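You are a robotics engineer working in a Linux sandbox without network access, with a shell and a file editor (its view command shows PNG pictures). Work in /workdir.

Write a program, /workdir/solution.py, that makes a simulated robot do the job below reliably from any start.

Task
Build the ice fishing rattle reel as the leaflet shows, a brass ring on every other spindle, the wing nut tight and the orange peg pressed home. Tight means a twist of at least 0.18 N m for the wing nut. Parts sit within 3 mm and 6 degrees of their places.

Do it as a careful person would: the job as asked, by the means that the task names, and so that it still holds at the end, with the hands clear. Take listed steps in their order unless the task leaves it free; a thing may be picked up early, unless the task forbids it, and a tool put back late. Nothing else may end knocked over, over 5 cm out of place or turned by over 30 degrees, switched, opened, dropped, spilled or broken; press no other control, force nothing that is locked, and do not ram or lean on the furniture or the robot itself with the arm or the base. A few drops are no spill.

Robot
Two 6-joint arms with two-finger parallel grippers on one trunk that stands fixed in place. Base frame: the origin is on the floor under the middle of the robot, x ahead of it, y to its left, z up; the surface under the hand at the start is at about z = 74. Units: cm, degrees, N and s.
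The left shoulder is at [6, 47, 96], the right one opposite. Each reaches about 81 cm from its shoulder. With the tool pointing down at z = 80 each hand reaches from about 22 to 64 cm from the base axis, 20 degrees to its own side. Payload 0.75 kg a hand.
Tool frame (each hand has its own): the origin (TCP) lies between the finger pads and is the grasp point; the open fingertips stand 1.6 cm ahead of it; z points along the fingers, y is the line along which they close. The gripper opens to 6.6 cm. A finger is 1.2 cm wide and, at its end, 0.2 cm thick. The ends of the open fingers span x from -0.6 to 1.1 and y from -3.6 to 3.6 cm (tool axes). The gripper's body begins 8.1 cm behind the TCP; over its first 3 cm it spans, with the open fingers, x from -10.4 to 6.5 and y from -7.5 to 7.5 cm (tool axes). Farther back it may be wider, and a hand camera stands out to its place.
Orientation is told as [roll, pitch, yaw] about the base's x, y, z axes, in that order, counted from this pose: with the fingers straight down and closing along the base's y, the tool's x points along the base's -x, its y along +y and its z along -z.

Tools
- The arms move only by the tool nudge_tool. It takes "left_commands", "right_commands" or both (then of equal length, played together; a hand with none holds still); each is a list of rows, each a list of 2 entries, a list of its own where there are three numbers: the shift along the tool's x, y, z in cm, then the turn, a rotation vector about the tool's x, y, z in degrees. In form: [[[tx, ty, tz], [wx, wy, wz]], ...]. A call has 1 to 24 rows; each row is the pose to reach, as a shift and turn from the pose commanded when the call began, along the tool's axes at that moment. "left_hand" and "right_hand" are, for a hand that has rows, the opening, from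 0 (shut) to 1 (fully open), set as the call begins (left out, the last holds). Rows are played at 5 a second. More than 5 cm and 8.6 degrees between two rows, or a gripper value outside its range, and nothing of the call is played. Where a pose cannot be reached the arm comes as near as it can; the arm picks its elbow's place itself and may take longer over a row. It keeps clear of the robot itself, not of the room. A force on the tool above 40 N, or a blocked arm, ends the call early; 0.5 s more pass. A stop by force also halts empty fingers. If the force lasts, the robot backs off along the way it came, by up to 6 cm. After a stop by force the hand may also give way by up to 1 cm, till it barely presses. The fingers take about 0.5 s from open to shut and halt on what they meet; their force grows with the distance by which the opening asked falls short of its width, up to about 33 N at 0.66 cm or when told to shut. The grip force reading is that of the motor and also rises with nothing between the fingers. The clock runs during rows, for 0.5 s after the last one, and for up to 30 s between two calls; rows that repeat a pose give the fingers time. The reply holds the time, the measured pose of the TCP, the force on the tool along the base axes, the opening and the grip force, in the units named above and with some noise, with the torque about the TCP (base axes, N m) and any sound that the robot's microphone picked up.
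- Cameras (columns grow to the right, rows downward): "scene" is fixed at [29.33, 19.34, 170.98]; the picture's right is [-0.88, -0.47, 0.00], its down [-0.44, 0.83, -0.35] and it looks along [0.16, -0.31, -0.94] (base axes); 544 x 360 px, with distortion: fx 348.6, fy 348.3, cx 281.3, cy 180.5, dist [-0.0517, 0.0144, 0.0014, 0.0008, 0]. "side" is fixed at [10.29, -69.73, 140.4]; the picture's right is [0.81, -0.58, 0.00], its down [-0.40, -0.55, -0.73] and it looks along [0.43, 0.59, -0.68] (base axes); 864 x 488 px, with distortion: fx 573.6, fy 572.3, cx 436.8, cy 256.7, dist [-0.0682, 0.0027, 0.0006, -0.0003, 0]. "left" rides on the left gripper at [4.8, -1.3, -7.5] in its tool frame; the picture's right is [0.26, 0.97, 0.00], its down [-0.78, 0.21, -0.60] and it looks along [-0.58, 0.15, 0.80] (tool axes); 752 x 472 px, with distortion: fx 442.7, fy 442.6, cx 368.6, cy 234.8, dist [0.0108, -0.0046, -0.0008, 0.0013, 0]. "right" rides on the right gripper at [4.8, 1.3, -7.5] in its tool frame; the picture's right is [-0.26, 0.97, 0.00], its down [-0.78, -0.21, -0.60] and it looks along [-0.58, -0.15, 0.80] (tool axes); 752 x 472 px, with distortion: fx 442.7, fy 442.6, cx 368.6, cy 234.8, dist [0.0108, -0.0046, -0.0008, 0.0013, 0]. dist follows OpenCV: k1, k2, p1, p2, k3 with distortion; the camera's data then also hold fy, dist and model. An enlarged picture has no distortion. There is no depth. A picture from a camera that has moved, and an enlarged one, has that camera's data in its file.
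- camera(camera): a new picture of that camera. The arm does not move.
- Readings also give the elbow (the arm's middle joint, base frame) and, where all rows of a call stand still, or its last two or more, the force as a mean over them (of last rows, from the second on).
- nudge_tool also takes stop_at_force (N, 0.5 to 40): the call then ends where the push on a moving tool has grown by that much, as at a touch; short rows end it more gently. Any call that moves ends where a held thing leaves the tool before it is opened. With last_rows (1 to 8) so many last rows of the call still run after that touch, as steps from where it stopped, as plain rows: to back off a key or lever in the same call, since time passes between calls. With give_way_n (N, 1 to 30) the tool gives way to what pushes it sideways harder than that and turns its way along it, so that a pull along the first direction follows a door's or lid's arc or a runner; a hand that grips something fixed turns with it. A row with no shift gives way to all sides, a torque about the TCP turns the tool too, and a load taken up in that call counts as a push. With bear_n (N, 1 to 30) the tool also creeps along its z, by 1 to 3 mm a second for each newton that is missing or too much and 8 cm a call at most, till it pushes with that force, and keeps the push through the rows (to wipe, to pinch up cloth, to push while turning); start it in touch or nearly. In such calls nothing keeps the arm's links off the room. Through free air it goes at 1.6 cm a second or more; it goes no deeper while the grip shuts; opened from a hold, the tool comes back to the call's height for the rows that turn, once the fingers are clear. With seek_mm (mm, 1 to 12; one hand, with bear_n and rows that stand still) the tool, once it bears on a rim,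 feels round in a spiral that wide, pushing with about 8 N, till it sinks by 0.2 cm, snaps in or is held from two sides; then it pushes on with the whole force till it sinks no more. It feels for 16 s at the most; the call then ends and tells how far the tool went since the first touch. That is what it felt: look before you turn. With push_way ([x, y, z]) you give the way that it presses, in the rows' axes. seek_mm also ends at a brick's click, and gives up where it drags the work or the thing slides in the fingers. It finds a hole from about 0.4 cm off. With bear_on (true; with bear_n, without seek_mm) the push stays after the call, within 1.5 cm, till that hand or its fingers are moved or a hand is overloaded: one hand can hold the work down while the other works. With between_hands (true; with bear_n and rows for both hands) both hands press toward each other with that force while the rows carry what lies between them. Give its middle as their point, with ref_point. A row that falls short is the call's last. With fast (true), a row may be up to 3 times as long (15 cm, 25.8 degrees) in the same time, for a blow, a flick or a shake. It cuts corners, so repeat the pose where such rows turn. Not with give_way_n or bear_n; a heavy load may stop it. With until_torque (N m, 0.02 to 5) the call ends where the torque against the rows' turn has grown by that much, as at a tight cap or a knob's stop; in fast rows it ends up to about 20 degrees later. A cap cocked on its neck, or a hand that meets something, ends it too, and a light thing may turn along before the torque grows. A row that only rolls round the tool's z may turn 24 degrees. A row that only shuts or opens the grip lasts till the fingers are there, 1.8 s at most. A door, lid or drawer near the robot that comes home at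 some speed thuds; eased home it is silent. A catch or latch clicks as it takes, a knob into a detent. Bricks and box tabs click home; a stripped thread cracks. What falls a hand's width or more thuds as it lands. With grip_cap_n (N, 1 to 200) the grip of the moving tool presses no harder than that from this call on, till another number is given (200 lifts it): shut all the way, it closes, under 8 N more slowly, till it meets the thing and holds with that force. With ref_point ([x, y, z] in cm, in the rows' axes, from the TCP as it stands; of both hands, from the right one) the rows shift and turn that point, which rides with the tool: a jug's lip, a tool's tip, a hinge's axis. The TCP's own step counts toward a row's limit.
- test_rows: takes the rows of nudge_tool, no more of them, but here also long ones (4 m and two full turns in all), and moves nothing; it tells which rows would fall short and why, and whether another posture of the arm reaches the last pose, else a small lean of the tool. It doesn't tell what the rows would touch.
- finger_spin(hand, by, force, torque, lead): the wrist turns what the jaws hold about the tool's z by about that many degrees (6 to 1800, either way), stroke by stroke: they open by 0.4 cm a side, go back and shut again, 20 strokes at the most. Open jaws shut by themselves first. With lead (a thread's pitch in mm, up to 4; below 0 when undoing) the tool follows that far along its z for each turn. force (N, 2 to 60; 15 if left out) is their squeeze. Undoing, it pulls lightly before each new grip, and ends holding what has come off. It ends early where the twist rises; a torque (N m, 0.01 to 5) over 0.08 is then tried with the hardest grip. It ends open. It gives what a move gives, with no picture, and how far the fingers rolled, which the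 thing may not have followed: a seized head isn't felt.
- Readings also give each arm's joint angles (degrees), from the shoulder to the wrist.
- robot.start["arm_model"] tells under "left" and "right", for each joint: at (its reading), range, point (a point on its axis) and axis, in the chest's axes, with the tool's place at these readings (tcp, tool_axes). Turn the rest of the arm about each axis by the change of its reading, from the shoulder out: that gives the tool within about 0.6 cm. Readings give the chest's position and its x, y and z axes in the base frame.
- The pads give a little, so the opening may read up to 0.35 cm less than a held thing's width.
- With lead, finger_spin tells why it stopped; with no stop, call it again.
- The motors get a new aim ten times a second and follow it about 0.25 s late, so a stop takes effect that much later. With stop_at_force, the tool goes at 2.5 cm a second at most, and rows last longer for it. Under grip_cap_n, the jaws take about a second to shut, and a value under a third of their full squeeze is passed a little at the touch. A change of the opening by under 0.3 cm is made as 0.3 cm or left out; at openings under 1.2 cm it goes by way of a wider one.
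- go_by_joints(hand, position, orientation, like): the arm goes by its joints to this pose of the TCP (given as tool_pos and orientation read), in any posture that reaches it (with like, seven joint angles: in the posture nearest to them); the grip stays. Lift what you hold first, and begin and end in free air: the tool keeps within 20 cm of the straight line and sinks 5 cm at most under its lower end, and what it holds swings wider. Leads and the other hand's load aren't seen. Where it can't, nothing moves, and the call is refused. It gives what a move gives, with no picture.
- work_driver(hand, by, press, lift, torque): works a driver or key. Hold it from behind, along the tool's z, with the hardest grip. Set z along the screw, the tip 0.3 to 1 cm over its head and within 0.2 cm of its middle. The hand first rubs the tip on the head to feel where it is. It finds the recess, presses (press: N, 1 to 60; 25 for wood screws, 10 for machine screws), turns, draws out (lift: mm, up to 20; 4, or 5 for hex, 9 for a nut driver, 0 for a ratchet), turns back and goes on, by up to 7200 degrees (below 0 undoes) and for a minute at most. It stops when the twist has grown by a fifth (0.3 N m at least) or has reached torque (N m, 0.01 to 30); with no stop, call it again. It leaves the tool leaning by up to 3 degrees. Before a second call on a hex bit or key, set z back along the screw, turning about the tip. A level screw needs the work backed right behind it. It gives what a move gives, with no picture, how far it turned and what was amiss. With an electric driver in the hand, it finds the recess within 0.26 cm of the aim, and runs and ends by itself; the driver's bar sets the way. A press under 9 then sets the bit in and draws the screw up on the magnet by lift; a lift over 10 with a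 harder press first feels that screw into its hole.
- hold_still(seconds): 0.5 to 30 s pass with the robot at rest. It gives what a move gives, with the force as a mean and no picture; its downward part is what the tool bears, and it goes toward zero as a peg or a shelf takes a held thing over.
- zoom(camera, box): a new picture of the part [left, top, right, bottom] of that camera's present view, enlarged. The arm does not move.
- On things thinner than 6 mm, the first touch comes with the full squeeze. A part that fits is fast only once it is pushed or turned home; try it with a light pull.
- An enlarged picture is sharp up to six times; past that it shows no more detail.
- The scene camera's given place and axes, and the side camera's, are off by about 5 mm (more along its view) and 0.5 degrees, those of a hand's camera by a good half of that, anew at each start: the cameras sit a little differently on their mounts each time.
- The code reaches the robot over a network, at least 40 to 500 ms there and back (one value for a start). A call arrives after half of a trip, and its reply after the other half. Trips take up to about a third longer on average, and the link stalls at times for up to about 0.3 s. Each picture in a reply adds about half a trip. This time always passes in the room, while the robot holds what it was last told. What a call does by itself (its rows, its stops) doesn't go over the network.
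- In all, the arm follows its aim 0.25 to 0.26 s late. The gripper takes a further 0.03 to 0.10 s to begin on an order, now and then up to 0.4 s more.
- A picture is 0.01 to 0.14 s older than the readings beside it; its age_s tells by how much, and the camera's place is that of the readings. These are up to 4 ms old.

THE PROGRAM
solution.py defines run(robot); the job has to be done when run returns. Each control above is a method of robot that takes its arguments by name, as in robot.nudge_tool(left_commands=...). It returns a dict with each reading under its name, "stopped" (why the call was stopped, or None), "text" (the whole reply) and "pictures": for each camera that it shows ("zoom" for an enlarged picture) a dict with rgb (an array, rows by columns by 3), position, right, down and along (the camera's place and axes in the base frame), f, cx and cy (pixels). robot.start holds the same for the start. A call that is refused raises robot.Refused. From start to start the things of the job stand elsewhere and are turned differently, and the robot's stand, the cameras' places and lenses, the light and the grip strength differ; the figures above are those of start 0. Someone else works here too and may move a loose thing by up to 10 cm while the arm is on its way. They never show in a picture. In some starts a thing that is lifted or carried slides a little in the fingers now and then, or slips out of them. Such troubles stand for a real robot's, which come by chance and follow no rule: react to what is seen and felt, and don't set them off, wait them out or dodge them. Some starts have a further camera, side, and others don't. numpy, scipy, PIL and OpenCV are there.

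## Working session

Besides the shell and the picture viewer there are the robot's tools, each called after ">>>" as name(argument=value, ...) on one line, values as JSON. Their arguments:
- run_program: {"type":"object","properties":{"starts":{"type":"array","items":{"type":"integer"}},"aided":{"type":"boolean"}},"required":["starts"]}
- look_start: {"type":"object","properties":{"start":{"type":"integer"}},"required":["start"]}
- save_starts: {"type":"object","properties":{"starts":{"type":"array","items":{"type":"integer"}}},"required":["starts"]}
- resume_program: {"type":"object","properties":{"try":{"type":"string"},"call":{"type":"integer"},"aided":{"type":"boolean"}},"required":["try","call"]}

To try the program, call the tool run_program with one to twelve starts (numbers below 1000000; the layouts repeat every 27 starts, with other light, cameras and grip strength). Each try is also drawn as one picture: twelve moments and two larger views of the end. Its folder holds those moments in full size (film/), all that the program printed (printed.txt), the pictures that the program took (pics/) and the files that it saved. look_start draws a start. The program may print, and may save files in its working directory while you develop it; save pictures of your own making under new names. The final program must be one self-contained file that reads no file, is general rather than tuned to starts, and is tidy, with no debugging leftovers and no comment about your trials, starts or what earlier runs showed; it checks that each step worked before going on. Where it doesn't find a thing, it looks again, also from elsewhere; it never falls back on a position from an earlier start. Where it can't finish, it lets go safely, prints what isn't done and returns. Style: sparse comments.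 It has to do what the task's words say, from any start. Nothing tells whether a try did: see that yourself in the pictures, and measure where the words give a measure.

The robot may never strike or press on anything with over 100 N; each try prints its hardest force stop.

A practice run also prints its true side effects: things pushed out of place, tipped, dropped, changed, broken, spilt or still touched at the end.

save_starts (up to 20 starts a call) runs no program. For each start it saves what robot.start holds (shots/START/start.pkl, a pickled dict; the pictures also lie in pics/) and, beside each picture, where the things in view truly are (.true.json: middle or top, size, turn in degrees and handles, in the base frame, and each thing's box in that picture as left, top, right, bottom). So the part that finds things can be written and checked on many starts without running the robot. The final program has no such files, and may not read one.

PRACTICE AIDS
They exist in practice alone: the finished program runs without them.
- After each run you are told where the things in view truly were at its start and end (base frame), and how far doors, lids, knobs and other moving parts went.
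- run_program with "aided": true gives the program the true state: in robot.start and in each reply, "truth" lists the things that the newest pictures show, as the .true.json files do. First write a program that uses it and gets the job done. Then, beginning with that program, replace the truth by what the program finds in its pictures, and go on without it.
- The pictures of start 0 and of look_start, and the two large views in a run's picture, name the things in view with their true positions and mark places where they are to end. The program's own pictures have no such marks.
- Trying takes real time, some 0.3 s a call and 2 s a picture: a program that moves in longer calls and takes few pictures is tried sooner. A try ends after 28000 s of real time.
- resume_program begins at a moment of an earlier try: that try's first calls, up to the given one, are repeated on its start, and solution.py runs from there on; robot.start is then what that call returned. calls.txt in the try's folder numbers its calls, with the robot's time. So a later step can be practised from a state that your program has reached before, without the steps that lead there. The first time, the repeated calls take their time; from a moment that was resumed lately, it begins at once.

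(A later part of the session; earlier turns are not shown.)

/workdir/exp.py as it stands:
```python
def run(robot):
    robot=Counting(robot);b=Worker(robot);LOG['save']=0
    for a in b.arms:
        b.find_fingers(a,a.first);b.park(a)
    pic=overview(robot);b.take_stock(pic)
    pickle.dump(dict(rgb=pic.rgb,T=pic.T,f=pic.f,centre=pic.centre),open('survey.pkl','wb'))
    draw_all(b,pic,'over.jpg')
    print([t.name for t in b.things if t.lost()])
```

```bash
        if np.linalg.norm((here - goal)[:2, 3]) < 1 and np.abs(arm.joints(goal) - arm.q).max() < 30 * DEG:
            return arm.glide(goal, 2.5, **options)
        for rise in (0, 5, 10):
            up, above = (aloft(T, hang) for T in (here, goal))
            start, end = (arm.joints(T) for T in (up, above))
            swing = arm.arc(start, end, FLOOR + hang + rise)
            if not self.leaflet or min(leaflet_gap(self.leaflet.at(), arm.at(q), FULL_OPENING) for q in swing) > 1:
                break
        arm.follow(arm.line(here, up, 2.5) + swing + arm.line(above, goal, 2.5), **options)

    def park(self, arm):
        self.travel(arm, pose([26, 52 * arm.sign, 102], facing(20 * DEG * arm.sign, 0)))

    def use(self, arm):
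        if self.busy not in (None, arm):
            self.park(self.busy)
        self.busy = arm

    def nearest_arm(self, place):
        return min(self.arms, key=lambda arm: np.linalg.norm(place - arm.shoulder))

    def survey(self):
        """Finds all loose things with the scene camera, and those still missing with the hands' cameras."""
        self.use(None)
        self.take_stock()
        for arm, radius, angle in itertools.product(self.arms, (27, 42), (0, 35, 70)):
            if not any(t.lost() for t in self.things):
                return
            way = -arm.sign * angle * DEG
            self.use(arm)
            self.travel(arm, pose(arm.shoulder + radius * heading(way) + 6 * UP, facing(way, -10 * DEG)),
                        **({} if arm.load else {'opening': FULL_OPENING}))
            self.locate_lost(*from_above(arm.picture(), arm.camera))

    def inspect(self, arm, target, distance, things, turn=0., tilt=15 * DEG):
        """Looks at these things from where the first of them shows well."""
        self.use(arm)
        around, radial, q = Obstacles(self, target), bearing(target - arm.shoulder), arm.q
        views = [(viewpoint(target, radial + turn + a, t, distance), .5 * a * a + 3 * (t - tilt) ** 2)
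                 for a in np.arange(-4, 5) * 20 * DEG for t in TILTS]
        views = sorted(((cost + strain(arm, T, aloft(T)), k, T) for k, (T, cost) in enumerate(views)))
        best = np.inf, None
        for cost, _, T in views:
            if cost >= best[0]:
                break
            cost += around.cost(T, FULL_OPENING) + 99 * (arm.load is not None and apply(T, FINGERTIP)[2] < FLOOR)
            if cost < best[0]:
                arm.q = arm.joints(T)
                best = min(best, (cost + over(3, self.shown(arm.first, arm.camera, things[0])), T), key=lambda v: v[0])
        arm.q = q
        if best[0] > 99:
            return [False] * len(things)
        self.travel(arm, best[1], **({} if arm.load else {'opening': FULL_OPENING}))
        return self.see(arm, *things)

    def pick(self, thing, way):
        arm, hold = way.arm, way.hold
        wide, bias = min(hold.width + 1.4, FULL_OPENING), np.zeros(3)
        self.use(arm)
        self.tried.append((thing, arm, (thing.at() @ hold.T)[:3, :3]))
        view = backed(thing.at() @ hold.T, stand_off(thing))
        self.travel(arm, view, opening=FULL_OPENING if thing.name in ('disc', 'reel arm') else wide)
        if not self.see(arm, thing)[0]:
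            if not self.inspect(arm, thing.place(), 22, [thing], tilt=0)[0]:
                raise Trouble(f'the {thing.name} is not where it was', thing)
            self.travel(arm, backed(thing.at() @ hold.T, stand_off(thing)), opening=wide)
        for _ in range(3):
            T = shifted(thing.at() @ hold.T, bias)
            near = backed(T, 2)
            arm.follow(arm.line(arm.at(), near, 1.5) + arm.line(near, T, .5), opening=wide, free=False)
            miss = arm.tip() - apply(thing.at() @ hold.T, FINGERTIP)
            TRACE('note', '  land', miss, level=1 if np.linalg.norm(miss) > .25 else 1.2)
            if np.linalg.norm(miss) < .25:
                break
            bias -= .5 * miss.clip(-.4, .4)
        held = inv(arm.at()) @ thing.at()
        arm.grip(0)
        TRACE('note', '  gripped', thing.name, arm.width, offset(inv(hold.T), held)[:3], level=1.2)
        if abs(arm.width - hold.width + .15) > .4:
            raise Trouble(f'the fingers did not close on the {thing.name}', thing)
        held[1, 3] -= apply(held, thing.kind.grip * UP)[1]
        on_reel = self.base in thing.hosts()[1:]
        thing.put(arm, held, spread(.15, .12, 3, 3 if thing.period else 0))
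        arm.load = thing
        arm.glide(shifted(arm.at(), 1.6 * UP), .5, free=False)
        if on_reel:
            self.jostle()

    def look_in_hand(self, arm, marks=()):
        """Finds the held part anew, and with it what it is to go on; tells whether one of those was found."""
        part = arm.load
        part.loosen(spread(.15, .15, 2.5, 1.5 if part.period else 0))
        found = self.see(arm, part, *marks)
        if not found[0] and not self.see(arm, part)[0]:
            raise Trouble(f'the {part.name} is not held as it was')
        return any(found[1:])

    def lower(self, arm, seat, height, step, bias=0., **options):
        """Brings the held part to a height over its seat; gives where its foot then is, from that point."""
        goal = seat.at() @ at_height(height)
        arm.glide(shifted(goal, bias) @ inv(arm.load.local()), step, **options)
        miss = arm.load.place() - goal[:3, 3]
        TRACE('note', f'  lower {height:.2f}', miss, level=1.2)
        return miss

    def hover(self, arm, seat, entry, marks):
        """Brings the held part over its seat, and sees how the two stand to each other."""
        part = arm.load
        view = seat.at() @ at_height(entry + 2.2) @ inv(part.local())
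        self.travel(arm, shifted(view, 10 * unit(view[:3, 0] * [1, 1, 0]) * (part.name == 'disc')))
        if not self.look_in_hand(arm, marks):
            if not any(self.inspect(arm, seat.place(), 27, marks)):
                raise Trouble('the reel is not where it was')
            self.travel(arm, seat.at() @ at_height(entry + 2.2) @ inv(part.local()))
            self.look_in_hand(arm)
        if part.name == 'disc':
            self.lower(arm, seat, entry + 2.2, 2)

    def line_up(self, arm, seat, height):
        """Stops with the held part just over its seat; gives the aim's correction with which that came right."""
        bias = np.zeros(3)
        for _ in range(4):
            miss = self.lower(arm, seat, height, .5, bias)
            bias -= .4 * miss * [1, 1, 0]
            if np.linalg.norm(miss[:2]) < .17:
                break
            self.lower(arm, seat, height + 1.2, .6, free=False)
        return bias

    def enter(self, arm, seat, entry, depth, marks):
        """Starts the held part into or onto its seat; pressing down pushes outward, so it aims a little inward."""
        inward = -heading(bearing(seat.place() - arm.shoulder))
        for attempt in range(5):
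            self.hover(arm, seat, entry, marks)
            bias = self.line_up(arm, seat, entry + .5) + .04 * (1 + attempt % 3) * inward
            short = self.lower(arm, seat, entry - depth, .3, bias, free=False)[2]
            TRACE('note', '  enter', arm.load.name, attempt, round(short, 2), level=1)
            if short < depth - (.25 if arm.load.name == 'peg' else .42):
                return
            self.lower(arm, seat, entry + 1.6, .6, free=False)
            self.jostle()
        raise Trouble(f'the {arm.load.name} did not go on')

    def jostle(self):
        """Whatever touches the reel may shift it and turn its cage."""
        self.base.loosen(spread(.15, 0, 0, 1))
        if self.cage:
            self.cage.loosen(spread(0, 0, .1, 2))

    def release(self, arm, parent, T, doubt, lie=STANDING):
        part, arm.load = arm.load, None
        part.put(parent, T, doubt, lie)
        arm.grip(min(arm.width + 1.05, FULL_OPENING), rows=2)

    def set_down(self, arm, goal, lie):
        """Lays the held part on the bench."""
        part = arm.load
        self.travel(arm, goal @ at_height(2.5) @ lie @ inv(part.local()))
        self.look_in_hand(arm)
        arm.glide(goal @ at_height(-.05) @ lie @ inv(part.local()), .5, free=False)
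        T = part.at() @ inv(lie)
        self.release(arm, None, upright(*T[:2, 3], TABLE, yaw_of(T)), spread(.4, .02, .1, 5), lie)
        arm.glide(shifted(arm.at(), 2.5 * UP), .8, free=False)

    def shift(self, part, site):
        """Moves a part to where it is out of the way and easy to take."""
        lie = part.lie if part.name in ('peg', 'spindle') else STANDING
        for _, spot in sorted(spots(self, part, site), key=lambda s: s[0]):
            for target in (Target(spot @ pose(R=rz(a * DEG)), lie, 2 * np.pi) for a in (0, 40, -40, 80, -80, 120, -120)) \
                    if lie is not STANDING else [Target(spot)]:
                way = plan(self, part, target)
                if way:
                    TRACE('note', 'SHIFT', LOG['plan'], 'to', spot[:2, 3])
                    self.pick(part, way)
                    return self.set_down(way.arm, target.T @ pose(R=rz(way.turn)), lie)
        raise Trouble(f'the {part.name} cannot be reached')

    def carry_reel(self, site, way):
        """Carries the reel arm by its axle, just clear of what it passes over."""
        arm, base = way.arm, self.base
        self.pick(base, way)
        swing = arm.arc(arm.q, arm.joints(site @ at_height(1.6) @ inv(base.local())), 0)
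        swept = cKDTree(np.vstack([apply(arm.at(q) @ base.local(), BOARD.skin)[:, :2] for q in swing]))
        passed = np.vstack([apply(t.at(), t.shape.skin) for t in self.things if base not in t.hosts()])
        lift = np.r_[passed[swept.query(passed[:, :2])[0] < 1.5, 2] - TABLE, 0].max() + 3
        arm.glide(shifted(arm.at(), (lift - 1.6) * UP), .8)
        arm.follow(arm.arc(arm.q, arm.joints(site @ at_height(lift) @ way.hold.T), arm.tip()[2] - .5))
        base.loosen(spread(.3, .3, 4, 3))
        self.see(arm, base)
        TRACE('note', '  reel in hand: lift', round(lift, 1), 'lean', round(lean(base.at()) / DEG, 1), base.place())
        arm.glide(site @ inv(base.local()), .5, free=False)
        self.release(arm, None, upright(*base.place()[:2], TABLE, yaw_of(base.at())), spread(.5, .02, .1, 5))
        arm.glide(shifted(arm.at(), 3 * UP), .8, free=False)


E
cat > src/80_job.py <<'E'
# ---------------------------------------------------------------- the job

THREAD_START, NUT_SEAT, PITCH = 12.85, 12.1, .125
TIGHT = .37

# The leaflet's steps; the seat is on the reel arm or on its first disc, the cage.
Step = collections.namedtuple('Step', 'name on_cage seats entry drops')
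STEPS = [Step('spacer', False, [at_height(2)], 11, [0, 1, 2, 3]),
         Step('disc', False, [at_height(3.2)], 9.8, [.1, .6, 1.2]),
         Step('sleeve', False, [at_height(5.6)], 7.4, [.1, 1, 2]),
         Step('spindle', True, [pose(hole + .1 * UP) for hole in HOLES], .9, [0]),
         Step('ring', True, [pose(hole + UP) for hole in HOLES[::2]], 4.6, [.3, 1, 2, 3]),
         Step('disc', True, [at_height(5.6)], 4.2, [0]),
         Step('washer', False, [at_height(11.2)], 1.8, [.7]),
         Step('collar', False, [at_height(11.6)], 1.4, [.7]),
         Step('wing nut', False, [at_height(THREAD_START)], .15, [0]),
         Step('peg', False, [pose((TAIL, 0, .6))], 1.4, [0])]


class Builder(Worker):
    def __init__(self, robot):
        super().__init__(robot)
        self.fitted = []

    def build(self):
        for arm in self.arms:
            self.find_fingers(arm, arm.first)
            self.park(arm)
        self.survey()
        self.persist(self.calibrate)
        self.persist(self.settle_reel)
        for step in STEPS:
            self.do(step)
        self.use(None)

    def do(self, step):
        seats = list(step.seats)
        while seats:
            self.persist(self.mount, step, seats)
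        if step.name == 'wing nut':
            self.persist(self.screw_down, self.fitted[-1])

    def persist(self, action, *arguments):
        for _ in range(6):
            try:
                missing = [t.name for t in self.things if t.lost()]
                if missing:
                    raise Trouble('not found: ' + ', '.join(missing))
                return action(*arguments)
            except Trouble as trouble:
                print(f'{trouble.args[0]}; looking again')
                self.recover(*trouble.args[1:])
        raise Trouble('too many attempts have failed')

    def recover(self, suspect=None):
        """Empties the hand and finds out where everything is."""
        arm = self.busy
        if arm and arm.load and arm.width > .5:
            self.put_aside(arm)
        elif arm:
            if arm.load:
                arm.load.lose()
            arm.load = None
            arm.grip(min(arm.width + 1.5, FULL_OPENING))
        before = suspect and suspect.place()
        self.survey()
        if suspect and suspect.parent in (self.rack, self.tray) and np.linalg.norm(suspect.place() - before) < 1:
            if not self.inspect(self.nearest_arm(before), before, 22, [suspect, suspect.parent], turn=.7)[0]:
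                suspect.lose()
                self.survey()

    def put_aside(self, arm):
        part = arm.load
        arm.glide(aloft(arm.at(), part.kind.grip + .5), 1, free=False)
        spot = [T for _, T in spots(self, part, self.base.at())][self.arms.index(arm)]
        self.travel(arm, pose(spot[:3, 3] + 3 * UP, rz(bearing(spot[:3, 3] - arm.shoulder) - bearing(arm.tip() - arm.shoulder))
                              @ arm.at()[:3, :3]) @ pose(-arm.at()[:3, :3].T @ (part.place() - arm.at()[:3, 3])))
        arm.glide(shifted(arm.at(), (TABLE + .1 - apply(part.at(), part.shape.skin)[:, 2].min()) * UP), .5, free=False)
        self.release(arm, None, np.eye(4), np.zeros(6))

    def calibrate(self):
        """Each arm looks at the reel arm from two sides, which tells how its joints err."""
        for arm in sorted(self.arms, key=lambda arm: arm is self.nearest_arm(self.base.place())):
            for turn, tilt in ((.8, 0), (-.8, 25)):
                if not self.inspect(arm, apply(self.base.at(), [4, 0, 4]), 28, [self.base], turn, tilt * DEG)[0]:
                    raise Trouble('the reel arm is not where it was')

    def choose_site(self):
        """Where to build the reel, and the loose parts that are in the way there."""
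        small = [t for t in self.loose() if t not in (self.base, self.rack, self.tray)]
        for cost, site in sites(self):
            stays = np.abs(offset(site, self.base.at())).max() < .01
            if stays or plan(self, self.base, Target(site, period=2 * np.pi), but=small):
                ghost = [(FINISHED, site)]
                gap = {t: gaps(apply(t.at(), t.shape.skin), FINISHED, site).min() for t in small}
                TRACE('note', 'SITE', site[:2, 3], round(yaw_of(site) / DEG), 'from', self.base.place()[:2], round(yaw_of(self.base.at()) / DEG), 'cost %.1f' % cost)
                return site, stays, [t for t in small if (gap[t] < 1.2 and not stays) or gap[t] < 12
                                     and easiest_pick(self, t, ghost) > easiest_pick(self, t) + 2.5]
        raise Trouble('there is no room to build the reel')

    def settle_reel(self):
        site, stays, in_the_way = self.choose_site()
        for part in in_the_way:
            self.shift(part, site)
        if not stays:
            way = plan(self, self.base, Target(site, period=2 * np.pi))
            if not way:
                raise Trouble('the reel arm cannot be moved')
            self.carry_reel(site, way)
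            if not self.inspect(way.arm, apply(self.base.at(), [4, 0, 4]), 28, [self.base])[0]:
                raise Trouble('the reel arm is not where it was put')

    def marks(self, seat):
        """The things by which a seat is found."""
        discs = [t for t in self.fitted if t.name == 'disc']
        spindles = [t for t in self.fitted if t.name == 'spindle' and np.linalg.norm((t.place() - seat.place())[:2]) < 1]
        return [self.base] if np.linalg.norm(seat.local()[:2, 3]) > 10 else discs[-1:] + (spindles or [self.base])

    def mount(self, step, seats):
        """Puts one part of this step on one of its free seats."""
        host = self.cage if step.on_cage else self.base
        part, k, way = self.choose(step, host, seats)
        if not way or way.cost > 7 and not any(t is part for t, _, _ in self.tried):
            self.shift(part, self.base.at())
            part, k, way = self.choose(step, host, seats)
        if not way:
            raise Trouble(f'there is no way to put the {step.name} on')
        arm, seat = way.arm, Seat(host, seats[k] @ pose(R=rz(way.turn)))
        TRACE('note', 'MOUNT', LOG['plan'], level=1)
        marks = self.marks(seat)
        self.pick(part, way)
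        if step.name == 'wing nut':
            self.start_nut(arm, seat, marks)
        else:
            self.enter(arm, seat, step.entry, min(step.entry - way.drop + .05, .85), marks)
        if step.name == 'peg':
            self.press(arm, 14)
        elif step.entry - way.drop > 1:
            if step.entry - way.drop > 2.5:
                self.lower(arm, seat, way.drop + 1.4, .8, free=False)
            self.lower(arm, seat, way.drop, .4, free=False)
        self.release(arm, host, seat.local(), spread(.04, .3, 1.5, 3 if part.period else 0))
        self.jostle()
        self.confirm(arm, part, seat, marks)
        if step.name == 'peg' and not arm.snapped:
            self.push_home(part)
        self.fitted.append(part)
        self.cage = self.cage or (part if step.name == 'disc' else None)
        del seats[k]

    def choose(self, step, host, seats):
        """The part, the seat and the plan to go on with."""
        free = [t for t in self.parts[step.name] if t not in self.fitted]
        arm = self.nearest_arm(free[0].place())
        goals = [host.at() @ T for T in seats]
        free.sort(key=lambda t: np.linalg.norm(t.place() - (self.base.place() if t.parent is not self.rack else arm.shoulder)))
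        order = np.argsort([-np.linalg.norm(T[:3, 3] - arm.shoulder) for T in goals])
        best = free[0], order[0], None
        for part, k in list(itertools.product(free, order[:2]))[:6]:
            way = plan(self, part, Target(goals[k], STANDING, part.period if step.on_cage else 0, step.entry, step.drops))
            if way and (not best[2] or way.cost < best[2].cost):
                best = part, k, way
                TRACE('keep')
            if best[2] and best[2].cost < 3:
                break
        TRACE('kept')
        return best

    def confirm(self, arm, part, seat, marks):
        for turn, tilt in ((0, 20), (.9, 30), (-.9, 30)):
            if self.inspect(arm, seat.place() + UP, 20, [part, *marks], turn, tilt * DEG)[0]:
                miss = offset(seat.at(), part.at())
                TRACE('note', '  seated', part.name, miss[:3], miss[3:] / DEG, level=1)
                if miss[2] < (1. if part.name == 'peg' else .22) and np.linalg.norm(miss[3:5]) < 5 * DEG:
                    return
                raise Trouble(f'the {part.name} is not down on its seat')
        part.lose()
        raise Trouble(f'the {part.name} is not on its seat')

    def start_nut(self, arm, seat, marks):
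        """Sets the nut on the axle's tip so lightly that the thread takes it."""
        for _ in range(5):
            self.hover(arm, seat, .15, marks)
            bias = self.line_up(arm, seat, .7)
            self.lower(arm, seat, -.2, .3, bias, free=False)
            self.jostle()
            self.look_in_hand(arm, marks)
            miss = arm.load.place() - seat.place()
            TRACE('note', '  nut start', miss, level=1)
            if np.linalg.norm(miss[:2]) < .1 and miss[2] < .15:
                seat.T = upright(0, 0, THREAD_START, yaw_of(inv(self.base.at()) @ arm.load.at()))
                return
            self.lower(arm, seat, 1.6, .5, free=False)
        raise Trouble('the wing nut did not take the thread')

    def press(self, arm, most):
        """Pushes down, harder and harder, till something snaps home."""
        arm.snapped, q = False, arm.aimed()
        for force in np.arange(3, most + 1, 1.5):
            stopped = arm.play([q + arm.springs(-force * UP)] * 3)
            TRACE('note', '  press', force, arm.reply[arm.side + '_wrist_force'][2], arm.snapped, level=1)
            if stopped or arm.snapped or arm.reply[arm.side + '_wrist_force'][2] > 35:
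                break
        if not stopped:
            arm.play([q + arm.springs(-force / 2 * UP)] * 2)

    def push_home(self, peg):
        """Presses on the peg's head with the shut fingers."""
        arm, head = self.nearest_arm(peg.place()), apply(peg.at(), PEG.high * UP)
        around, radial = Obstacles(self, head, [peg]), bearing(head - arm.shoulder)
        pushes = [pose(head + .5 * np.sin(t) * UP - facing(radial + a, t) @ FINGERTIP, facing(radial + a, t))
                  for t in TILTS[:6] for a in np.arange(-6, 7) * SPIN]
        T = min(pushes, key=lambda T: strain(arm, T, aloft(T)) + around.cost(T, 0) + 9 * (1 + T[2, 2]))
        self.use(arm)
        self.travel(arm, shifted(T, 2 * UP), opening=0)
        arm.glide(shifted(T, -.2 * UP), .4, free=False)
        self.press(arm, 24)
        arm.glide(shifted(T, 3 * UP), .8, free=False)

    def watch_nut(self, arm, nut):
        """Gives the nut's height on the axle."""
        disc = [t for t in self.fitted if t.name == 'disc'][-1]
        self.base.loosen(spread(.25, 0, 0, 2))
        self.cage.loosen(spread(0, 0, .1, 6))
        nut.loosen(spread(.02, .12, 1, 10))
        if not (np.linalg.norm(arm.tip() - nut.place()) < 3 and all(self.see(arm, nut, disc))):
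            if not any(all(self.inspect(arm, nut.place(), 18, [nut, disc], turn)) for turn in (0, .9)):
                raise Trouble('the wing nut is not where it was')
        TRACE('note', '  nut at', nut.local()[:3, 3], 'base', self.base.place()[:2], level=1)
        return nut.local()[2, 3]

    def grip_nut(self, arm, nut, bias, force):
        """Takes the nut from above between its wings and leans on it, so that the reel cannot turn along."""
        goal = apply(self.base.at(), (nut.local()[2, 3] + .35) * UP)
        for _ in range(4):
            q = arm.joints(pose(goal + bias + 1.6 * UP, facing(yaw_of(nut.at()), 0)))
            q[5] = wrap(q[5] + 75 * DEG, np.pi) - 75 * DEG
            above = shifted(arm.at(q), UP)
            if np.linalg.norm(arm.tip() - goal) > 2.5:
                self.travel(arm, shifted(above, 2 * UP), opening=5.6)
            high = arm.joints(above)
            arm.follow([np.r_[high[:5], arm.q[5]], high] + arm.line(above, arm.at(q), .4), opening=5.6)
            miss = apply(arm.at(), 1.6 * UP) - goal
            bias -= .5 * miss
            TRACE('note', '    land', miss, level=1.2)
            if abs(miss[2]) < .3 and np.linalg.norm(miss[:2]) < .35:
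                break
        q, push = arm.aimed(), arm.springs(-force * UP)
        arm.play([q] * 4 + [q + push / 2, q + push], 0)
        if not 1.25 < arm.width < 1.85:
            raise Trouble('the fingers did not close on the wing nut')
        return push

    def tighten(self, arm):
        """Turns in small steps till the wrist reads a safe margin over the twist that is asked for."""
        twists = [0.] * 6
        while arm.q[5] < 140 * DEG and len(twists) < 36:
            if arm.roll(6 * DEG, 2 * DEG):
                return False
            twists.append(arm.reply[arm.side + '_ft_torque'][2])
            if min(twists[-2:]) > TIGHT or min(twists[-6:]) > .28:
                TRACE('note', '  tight', twists[6:], level=1)
                return True
        TRACE('note', '  not tight', twists[6:], level=1)
        return False

    def screw_down(self, nut):
        arm, bias, seated = self.nearest_arm(nut.place()), np.zeros(3), False
        if np.linalg.norm((nut.place() - arm.shoulder)[:2]) > 57.5:
            raise Trouble('the reel stands too far away for turning the nut')
        self.use(arm)
        for stroke in range(30):
            if stroke % 3 == 0 or seated:
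                seated &= self.watch_nut(arm, nut) < NUT_SEAT + .25
            push, start = self.grip_nut(arm, nut, bias, 10 if seated else 8), arm.q[5]
            tight = seated and self.tighten(arm)
            if seated:
                arm.roll(-2 * DEG, 2 * DEG)
            else:
                seated = bool(arm.roll(100 * DEG - start, 12 * DEG, until_torque=.14))
            turn = arm.q[5] - start
            TRACE('note', '  stroke', stroke, round(turn / DEG), arm.width, arm.reply[arm.side + '_ft_torque'][2], seated, level=1.2)
            height = max(NUT_SEAT, nut.local()[2, 3] - PITCH * turn / (2 * np.pi))
            nut.put(self.base, upright(0, 0, height, yaw_of(nut.local()) - turn + 25 * DEG * seated),
                    spread(.02, .1, 1, 20 if seated else 6))
            if arm.aim is not None:
                arm.play([arm.aimed() - push / 2, arm.aimed() - push])
            if seated or stroke % 3 == 2:
                arm.grip(5.6, rows=2)
            if tight and self.watch_nut(arm, nut) < NUT_SEAT + .2:
                return
        raise Trouble('the wing nut did not come tight')


E
python - <<'E'
s=open('/workdir/src/60_plan.py').read()
s=s.replace("def plan(bench, thing, target, more=()):","def plan(bench, thing, target, but=()):").replace("(Obstacles(bench, T[:3, 3], [thing], more) for T in (thing.at(), target.T))","(Obstacles(bench, T[:3, 3], [thing, *but]) for T in (thing.at(), target.T))")
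open('/workdir/src/60_plan.py','w').write(s)
s=open('/workdir/dev.py').read()
s=s.replace("    elif kind == 'note'","""    elif kind == 'keep': LOG['kept'] = LOG['plan']
    elif kind == 'kept': LOG['plan'] = LOG.pop('kept', None)
    elif kind == 'reply':
        r = a[0].reply; heard = [l.strip() for l in r['text'].split('\\n') if 'heard' in l]
        LOG['t'] = r['t']
        if heard or (r['stopped'] and 'torque grew' not in r['stopped']): print('   t', r['t'], *heard, (r['stopped'] or '')[:110])
    elif kind == 'stock':
        LOG['stock'] = LOG.get('stock', 0) + 1
        if LOG['save']:
            draw_all(*a, f'over{LOG["stock"]}.jpg'); v = a[1]
            pickle.dump(dict(png=cv2.imencode('.png', v.rgb)[1], T=v.T, f=v.f, centre=v.centre), open(f'over{LOG["stock"]}.pkl', 'wb'))
        print('STOCK lost:', [t.name for t in a[0].things if t.lost()])
    elif kind == 'note'""")
s=s.replace("def draw_all(b, pic, name):\n    im = pic.rgb.copy(); back = inv(b.scene.at())","def draw_all(b, pic, cam, name):\n    im = pic.rgb.copy(); back = inv(cam.at())").replace("back @ b.leaflet,","back @ b.leaflet.at(),")
s=s.replace("        if stopped: print('   STOPPED', stopped)\n","")
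open('/workdir/dev.py','w').write(s)
E
cat > sim.py <<'E'
from c1 import *
LOG['save']=0;LOG['verbose']=0
class Sim(Builder):
    def pick(s,t,way): s.tried.append((t,way.arm,(t.at()@way.hold.T)[:3,:3]));s.busy=way.arm;t.put(way.arm,inv(way.hold.T),np.zeros(6));way.arm.load=t;s.costs.append(f'{t.name[:3]}{way.arm.side[0].upper()}{way.cost:.0f}'+('b' if way.hold.width==BOSS else ''))
    def set_down(s,arm,goal,lie): arm.load.put(None,goal,np.zeros(6),lie);arm.load=None;s.costs[-1]+='*'
    def carry_reel(s,site,way): s.pick(s.base,way);s.set_down(way.arm,site,STANDING)
    def release(s,arm,parent,T,doubt,lie=STANDING): arm.load.put(parent,T,doubt,lie);arm.load=None;arm.snapped=True
    def inspect(s,*a,**k): return [True]*5
    def enter(s,*a): pass
    start_nut=press=confirm=screw_down=enter
    def lower(s,*a,**k): pass
    def persist(s,f,*a): return f(*a)
def load(n,cls=Sim):
    b=cls(Fake(pickle.load(open(f'shots/{n%27}/start.pkl','rb'))))
    if not os.path.exists(f'over/p{n}.pkl'):
        pic=ld(n);b.scene.put(None,pic.T,spread(.5,1,.5,.5));cam=Seat(b.scene,np.eye(4))
        b.leaflet,b.edge=Seat(b.scene,inv(pic.T)@find_leaflet(pic)),find_edge(pic)
        for a in b.arms: a.q=a.joints(pose([26,52*a.sign,102],facing(0,0)))
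        b.locate_lost(pic,cam)
        pickle.dump((b.leaflet.at(),b.edge,[(t.base,t.lying()) for t in b.things]),open(f'over/p{n}.pkl','wb'))
    L,b.edge,Ts=pickle.load(open(f'over/p{n}.pkl','rb'));b.leaflet=Seat(b.scene,inv(b.scene.at())@L)
    for t,(T,ly) in zip(b.things,Ts): t.put(t.parent,T,np.zeros(6),t.kind.lies[0] if ly else STANDING)
    return b
if __name__=='__main__':
  for n in [int(a) for a in sys.argv[1:]]:
    b=load(n);b.costs=[];t0=time.time();print(n%27,end=' ')
    try:
        b.settle_reel()
        for st in STEPS: b.do(st)
    except Trouble as e: b.costs.append('TROUBLE '+e.args[0])
    print('    ',np.round(reaches(b,b.base.place())),*b.costs,'t %.0f'%(time.time()-t0),flush=True)
E
python sim.py 27 28 29 30 31 32 33 34 35 36 37 38 282 > v/s2a.txt 2>&1 & python sim.py 283 $(seq 284 295) > v/s2b.txt 2>&1; wait; cat v/s2a.txt v/s2b.txt
```

```text
      1    STOPPED stopped in row 17 (right hand): the held thing left the tool; the commanded pose is now the measured one
      1    STOPPED stopped in row 22 (right hand): the held thing left the tool; the commanded pose is now the measured one
      1    STOPPED stopped in row 4 (left hand): the held thing left the tool; the commanded pose is now the measured one
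0 SITE [32.  6.] -37 from [47.46 -3.86] -82 cost 3.8
SHIFT sleeve (34,9) l tilt 10 w 2.6 drop 0 cost 0.3 to [46. 38.]
     [49. 59.] sleL0* reeR0* spaL2 disL1 sleL0 spiR1 spiR1 spiR0 spiR0 spiR0 spiR0 rinR1 rinR3 rinR1 disL1 wasR3 colR3 winR0 pegR1 t 16
1 SITE [33.64  5.  ] -43 from [36.91 13.33] -88 cost 2.0
     [50. 59.] reeL0* spaL1 disL1 sleL0 spiR2 spiR1 spiR1 spiR0 spiR0 spiR0 rinL1 rinR2 rinR1 disL0 wasL2 colL3 winR0 TROUBLE the peg cannot be reached t 24
2 SITE [41.82 -8.  ] 103 from [55.17 -5.06] 133 cost 2.7
SHIFT peg (32,-3) r tilt -90 w 1.6 drop 0 cost 0.8 to [ 47.82 -42.  ]
SHIFT peg (50,-42) r tilt -90 w 1.6 drop 0 cost 0.8 to [ 47.82 -42.  ]
     [66. 53.] pegR1* reeR0* spaL1 disL1 sleR0 spiR0 spiR0 spiR0 spiR0 spiR0 spiR0 rinL1 rinR1 rinR1 disL1 wasR3 colR3 winL1 pegR1* TROUBLE there is no way to put the peg on t 32
3 SITE [33.82  5.  ] -87 from [35.4  13.67] -87 cost 1.7
     [50. 59.] reeL0* spaL1 disL1 sleL0 spiR1 spiR1 spiR0 spiR0 spiR0 spiR0 rinL1 rinR2 rinR1 disL0 wasL2 colL3 winR0 pegR1 t 22
4 SITE [39.  6.] -168 from [56.36 20.61] -123 cost 6.2
SHIFT ring (32,4) l tilt 10 w 2.3 drop 0 cost 0.3 to [44. 26.]
SHIFT ring (37,2) r tilt 10 w 2.3 drop 0 cost 0.3 to [ 40. -22.]
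     [53. 62.] rinL0* rinR0* reeL0* spaR1 disL1 sleL0 spiR2 spiR2 spiR0 spiR0 spiR0 spiR0 rinL2 rinL1 rinR2 disL0 wasR3 colR3 winR0 TROUBLE the peg cannot be reached t 29
5 SITE [31.45 12.  ] -28 from [45.56 13.31] -43 cost 3.4
     [43. 64.] reeL0* spaL2 disL1 sleL1 spiR2 spiR2 spiR0 spiR0 spiR0 spiR0 rinL1 rinR3 rinR2 disL0 wasL2 colR4 winR2 pegR2 t 21
6 SITE [38.07  8.34] -94 from [38.07  8.34] -94 cost 1.2
SHIFT peg (50,-37) r tilt -90 w 1.6 drop 0 cost 1.4 to [ 48.45 -38.  ]
     [50. 64.] spaR1 disL1 sleL0 spiR2 spiR2 spiR1 spiR1 spiR0 spiR0 rinL1 rinR2 rinR0 disL0 wasL2 colR4 winR1 pegR1* TROUBLE there is no way to put the peg on t 30
7 SITE [36.  5.] -66 from [44.85 17.  ] -66 cost 1.9
SHIFT peg (30,-26) r tilt -90 w 1.6 drop 0 cost 0.5 to [ 45. -36.]
     [52. 60.] reeL0* spaR1 disL1 sleL0 spiR2 spiR1 spiR1 spiR0 spiR0 spiR0 rinL1 rinL1 rinR1 disL0 wasL2 colL3 winR1 pegR0* TROUBLE there is no way to put the peg on t 32
8 SITE [37.  5.] -45 from [39.89 12.23] -90 cost 2.1
SHIFT peg (43,-14) r tilt -90 w 1.6 drop 0 cost 1.3 to [ 40. -16.]
     [52. 61.] reeL0* spaR1 disL1 sleL0 spiR1 spiR1 spiR1 spiR0 spiR0 spiR0 rinR3 rinR3 rinR1 disL0 wasR3 colR3 winL3b pegR1* TROUBLE there is no way to put the peg on t 27
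9 SITE [26.18 -2.  ] -12 from [48.87 14.32] -72 cost 4.2
SHIFT ring (31,1) l tilt 10 w 2.3 drop 0 cost 0.4 to [36.18 22.  ]
SHIFT peg (34,14) l tilt -90 w 1.6 drop 0 cost 1.5 to [34.18 16.  ]
     [53. 49.] rinL0* reeL0* spaL2 disL1 sleL0 spiR0 spiR0 spiR0 spiR0 spiR0 spiR0 rinL1 rinR1 rinR1 disL0 wasR3 colR3 winR0 pegL1* TROUBLE there is no way to put the peg on t 20
10 SITE [35.09  4.  ] 92 from [44.35 11.34] 107 cost 1.8
SHIFT peg (47,-21) r tilt 90 w 1.6 drop 0 cost 1.4 to [ 43.09 -28.  ]
     [52. 59.] reeL0* spaR2 disL1 sleL0 spiR1 spiR1 spiR0 spiR0 spiR0 spiR0 rinL1 rinL1 rinR1 disL0 wasR3 colR3 winL3b pegR1* TROUBLE there is no way to put the peg on t 20
11 SITE [38.09  6.  ] -90 from [42.91 29.54] -90 cost 4.2
SHIFT ring (38,-3) r tilt 10 w 2.3 drop 0 cost 0.3 to [ 42.09 -26.  ]
     [52. 62.] rinR0* reeL0* spaL2 disL0 sleL0 spiL1 spiL1 spiR1 spiR0 spiL1 spiL1 rinL0 rinR3 rinR1 TROUBLE the disc cannot be reached t 22
12 SITE [35.91 -6.13] 90 from [35.91 -6.13] 90 cost 0.0
SHIFT wing nut (50,-3) l tilt 35 w 1.7 drop 0 cost 3.0 to [48. 42.]
     [61. 51.] winL3b* spaR2 disL1 sleL0 spiR0 spiR0 spiR0 spiR0 spiR0 spiR0 rinR1 rinR1 rinR1 disL1 wasR3 colR3 winL2 pegR3 t 23
13 SITE [ 41.04 -10.18] -168 from [ 41.04 -10.18] -168 cost 1.1
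     [67. 51.] spaL1 disL1 sleL1 spiR0 spiR0 spiR0 spiR0 spiR0 spiR0 rinL1 rinR2 rinR1 disL1 wasR3 colR3 winR0 pegR1 t 19
14 SITE [25.36 10.  ] 51 from [51.23 -5.56] 96 cost 3.0
SHIFT peg (38,-13) r tilt -90 w 1.6 drop 0 cost 0.5 to [ 35.36 -12.  ]
     [42. 60.] reeR1* spaR1 disL1 sleL0 spiR2 spiR1 spiR1 spiR0 spiR0 spiR0 rinL1 rinR2 rinR0 disL0 wasL2 colR4 winR2 pegR1* TROUBLE there is no way to put the peg on t 24
15 SITE [38.45  6.  ] -159 from [52.67 -0.17] -144 cost 2.4
     [52. 62.] reeR1* spaL2 disL1 sleL0 spiR2 spiR1 spiR1 spiR0 spiR0 spiR0 rinL1 rinR3 rinR0 disL0 wasR3 colR4 winR1 pegR2 t 17
16 SITE [42.82 -9.  ] 77 from [ 47.65 -11.8 ] 92 cost 2.9
SHIFT ring (63,4) l tilt 46 w 2.3 drop 0 cost 4.4 to [28.82 12.  ]
     [67. 53.] reeR0* spaR2 disL1 sleR0 spiR0 spiR0 spiR0 spiR0 spiR0 spiR0 rinR1 rinR1 rinL4* rinR1 disL1 wasR2 colR3 winR0 pegR4 t 24
17 SITE [29.18  1.  ] -9 from [45.33  0.18] -9 cost 3.4
SHIFT ring (31,0) l tilt 10 w 2.3 drop 0 cost 0.3 to [46.18 36.  ]
     [52. 53.] rinL0* reeL0* spaL2 disL1 sleL0 spiR0 spiR0 spiR0 spiR0 spiR0 spiR0 rinR1 rinR1 rinL1 disL0 wasR2 colR3 winR2 pegR1 t 24
18 SITE [26.09  6.  ] 97 from [47.67  1.32] 97 cost 2.1
SHIFT peg (36,-15) r tilt 70 w 1.6 drop 0 cost 0.9 to [ 42.09 -24.  ]
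     [46. 57.] reeR0* spaL2 disL1 sleL0 spiR1 spiR1 spiR0 spiR0 spiR0 spiR0 rinL1 rinL1 rinR2 disL0 wasR2 colR3 winL3b pegR1* TROUBLE there is no way to put the peg on t 25
19 SITE [40.64 -7.  ] 153 from [52.43 -0.11] -177 cost 2.3
     [64. 53.] reeL1* spaL1 disL1 sleR0 spiR0 spiR0 spiR0 spiR0 spiR0 spiR0 rinR1 rinL1 rinR1 disL1 wasL2 colL3 winL1 pegR2 t 30
20 SITE [27.27 -7.  ] -90 from [44.02 15.48] -90 cost 4.0
SHIFT peg (37,8) l tilt -90 w 1.6 drop 0 cost 0.5 to [33.27 14.  ]
     [58. 45.] reeL0* spaL2 disL1 sleL0 spiR0 spiR0 spiR0 spiR0 spiR0 spiR0 rinL1 rinR1 rinR1 disL0 wasR3 colR3 winL1 pegL0* TROUBLE there is no way to put the peg on t 25
21 SITE [39.73 -5.  ] 170 from [48.25  3.62] -175 cost 2.7
SHIFT ring (45,-13) r tilt 10 w 2.3 drop 0 cost 0.6 to [ 46.73 -40.  ]
     [62. 54.] rinR1* reeL0* spaL1 disL1 sleL0 spiR0 spiR0 spiR0 spiR0 spiR0 spiR0 rinR1 rinR1 rinR1 disL0 wasR3 colR3 winR0 pegR1 t 33
22 SITE [37.18 -4.  ] 121 from [ 58.77 -13.17] 121 cost 2.3
     [60. 53.] reeR1* spaL2 disL1 sleL0 spiR0 spiR0 spiR0 spiR0 spiR0 spiR0 rinR1 rinR1 rinR1 disL0 wasR3 colR3 winL2b pegR5 t 21
23 SITE [28.91  8.  ] 104 from [52.7  -2.47] 179 cost 3.4
SHIFT peg (33,-23) r tilt -90 w 1.6 drop 0 cost 0.8 to [ 44.91 -32.  ]
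     [45. 60.] reeL1* spaR1 disL1 sleL0 spiR1 spiR1 spiR0 spiR0 spiR0 spiR0 rinR2 rinR1 rinR1 disL0 wasR3 colR3 winL0 pegR1* TROUBLE there is no way to put the peg on t 20
24 SITE [39.64  6.  ] 165 from [53.65  6.9 ] 180 cost 4.4
SHIFT peg (34,15) l tilt -90 w 1.6 drop 0 cost 1.2 to [38.64 26.  ]
SHIFT peg (41,25) l tilt -90 w 1.6 drop 0 cost 0.5 to [42.64 26.  ]
     [53. 63.] pegL1* reeL0* spaL2 disL0 sleL0 spiR2 spiR2 spiR0 spiR0 spiR0 spiR0 rinL1 rinR2 rinR1 disL0 wasR3 colR3 winL0 pegL0* TROUBLE there is no way to put the peg on t 23
25 SITE [39.98 -5.98] 89 from [39.98 -5.98] 89 cost 0.4
SHIFT ring (51,-5) r tilt 20 w 2.3 drop 0 cost 0.6 to [ 50.18 -42.  ]
SHIFT peg (32,-37) r tilt -90 w 1.6 drop 0 cost 1.1 to [ 46.18 -42.  ]
     [63. 53.] rinR1* spaR1 disL1 sleR0 spiR0 spiR0 spiR0 spiR0 spiR0 spiR0 rinR1 rinR1 rinR1 disL1 wasR2 colR3 winL2b pegR1* TROUBLE there is no way to put the peg on t 26
```

```bash
cd /workdir && ls && wc -l src/*.py dev.py exp.py sim.py && cat mk.sh
```

```text
__pycache__
a1.py
a2.py
c1.py
c2.py
c3.py
dev.py
exp.py
exp_1to9.py
exp_id.py
exp_nut.py
exp_nut2.py
lay.py
lib.py
m1.py
m2.py
m3.py
m4.py
m5.py
m6.py
m7.py
mfit.py
mk.sh
mkover.py
mont.py
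over
pics
plot.py
redo.py
runs
s1.py
s2.py
shots
showlog.py
showmoves.py
sim.py
solution.py
src
src_ctx4
start0
t0.py
t1.py
t2.py
v
   117 src/10_geom.py
   152 src/20_models.py
    78 src/25_parts.py
   129 src/30_vision.py
   154 src/35_filter.py
   201 src/40_arm.py
    75 src/50_bench.py
   188 src/55_survey.py
   195 src/60_plan.py
   210 src/70_moves.py
   294 src/80_job.py
    93 src/kin0.py
   105 src/vis0.py
   116 dev.py
     8 exp.py
    31 sim.py
  2146 total
#!/bin/bash
cd /workdir; cat src/[0-9]*.py dev.py ${1:-exp.py} > solution.py; python -m py_compile solution.py && echo ok
```

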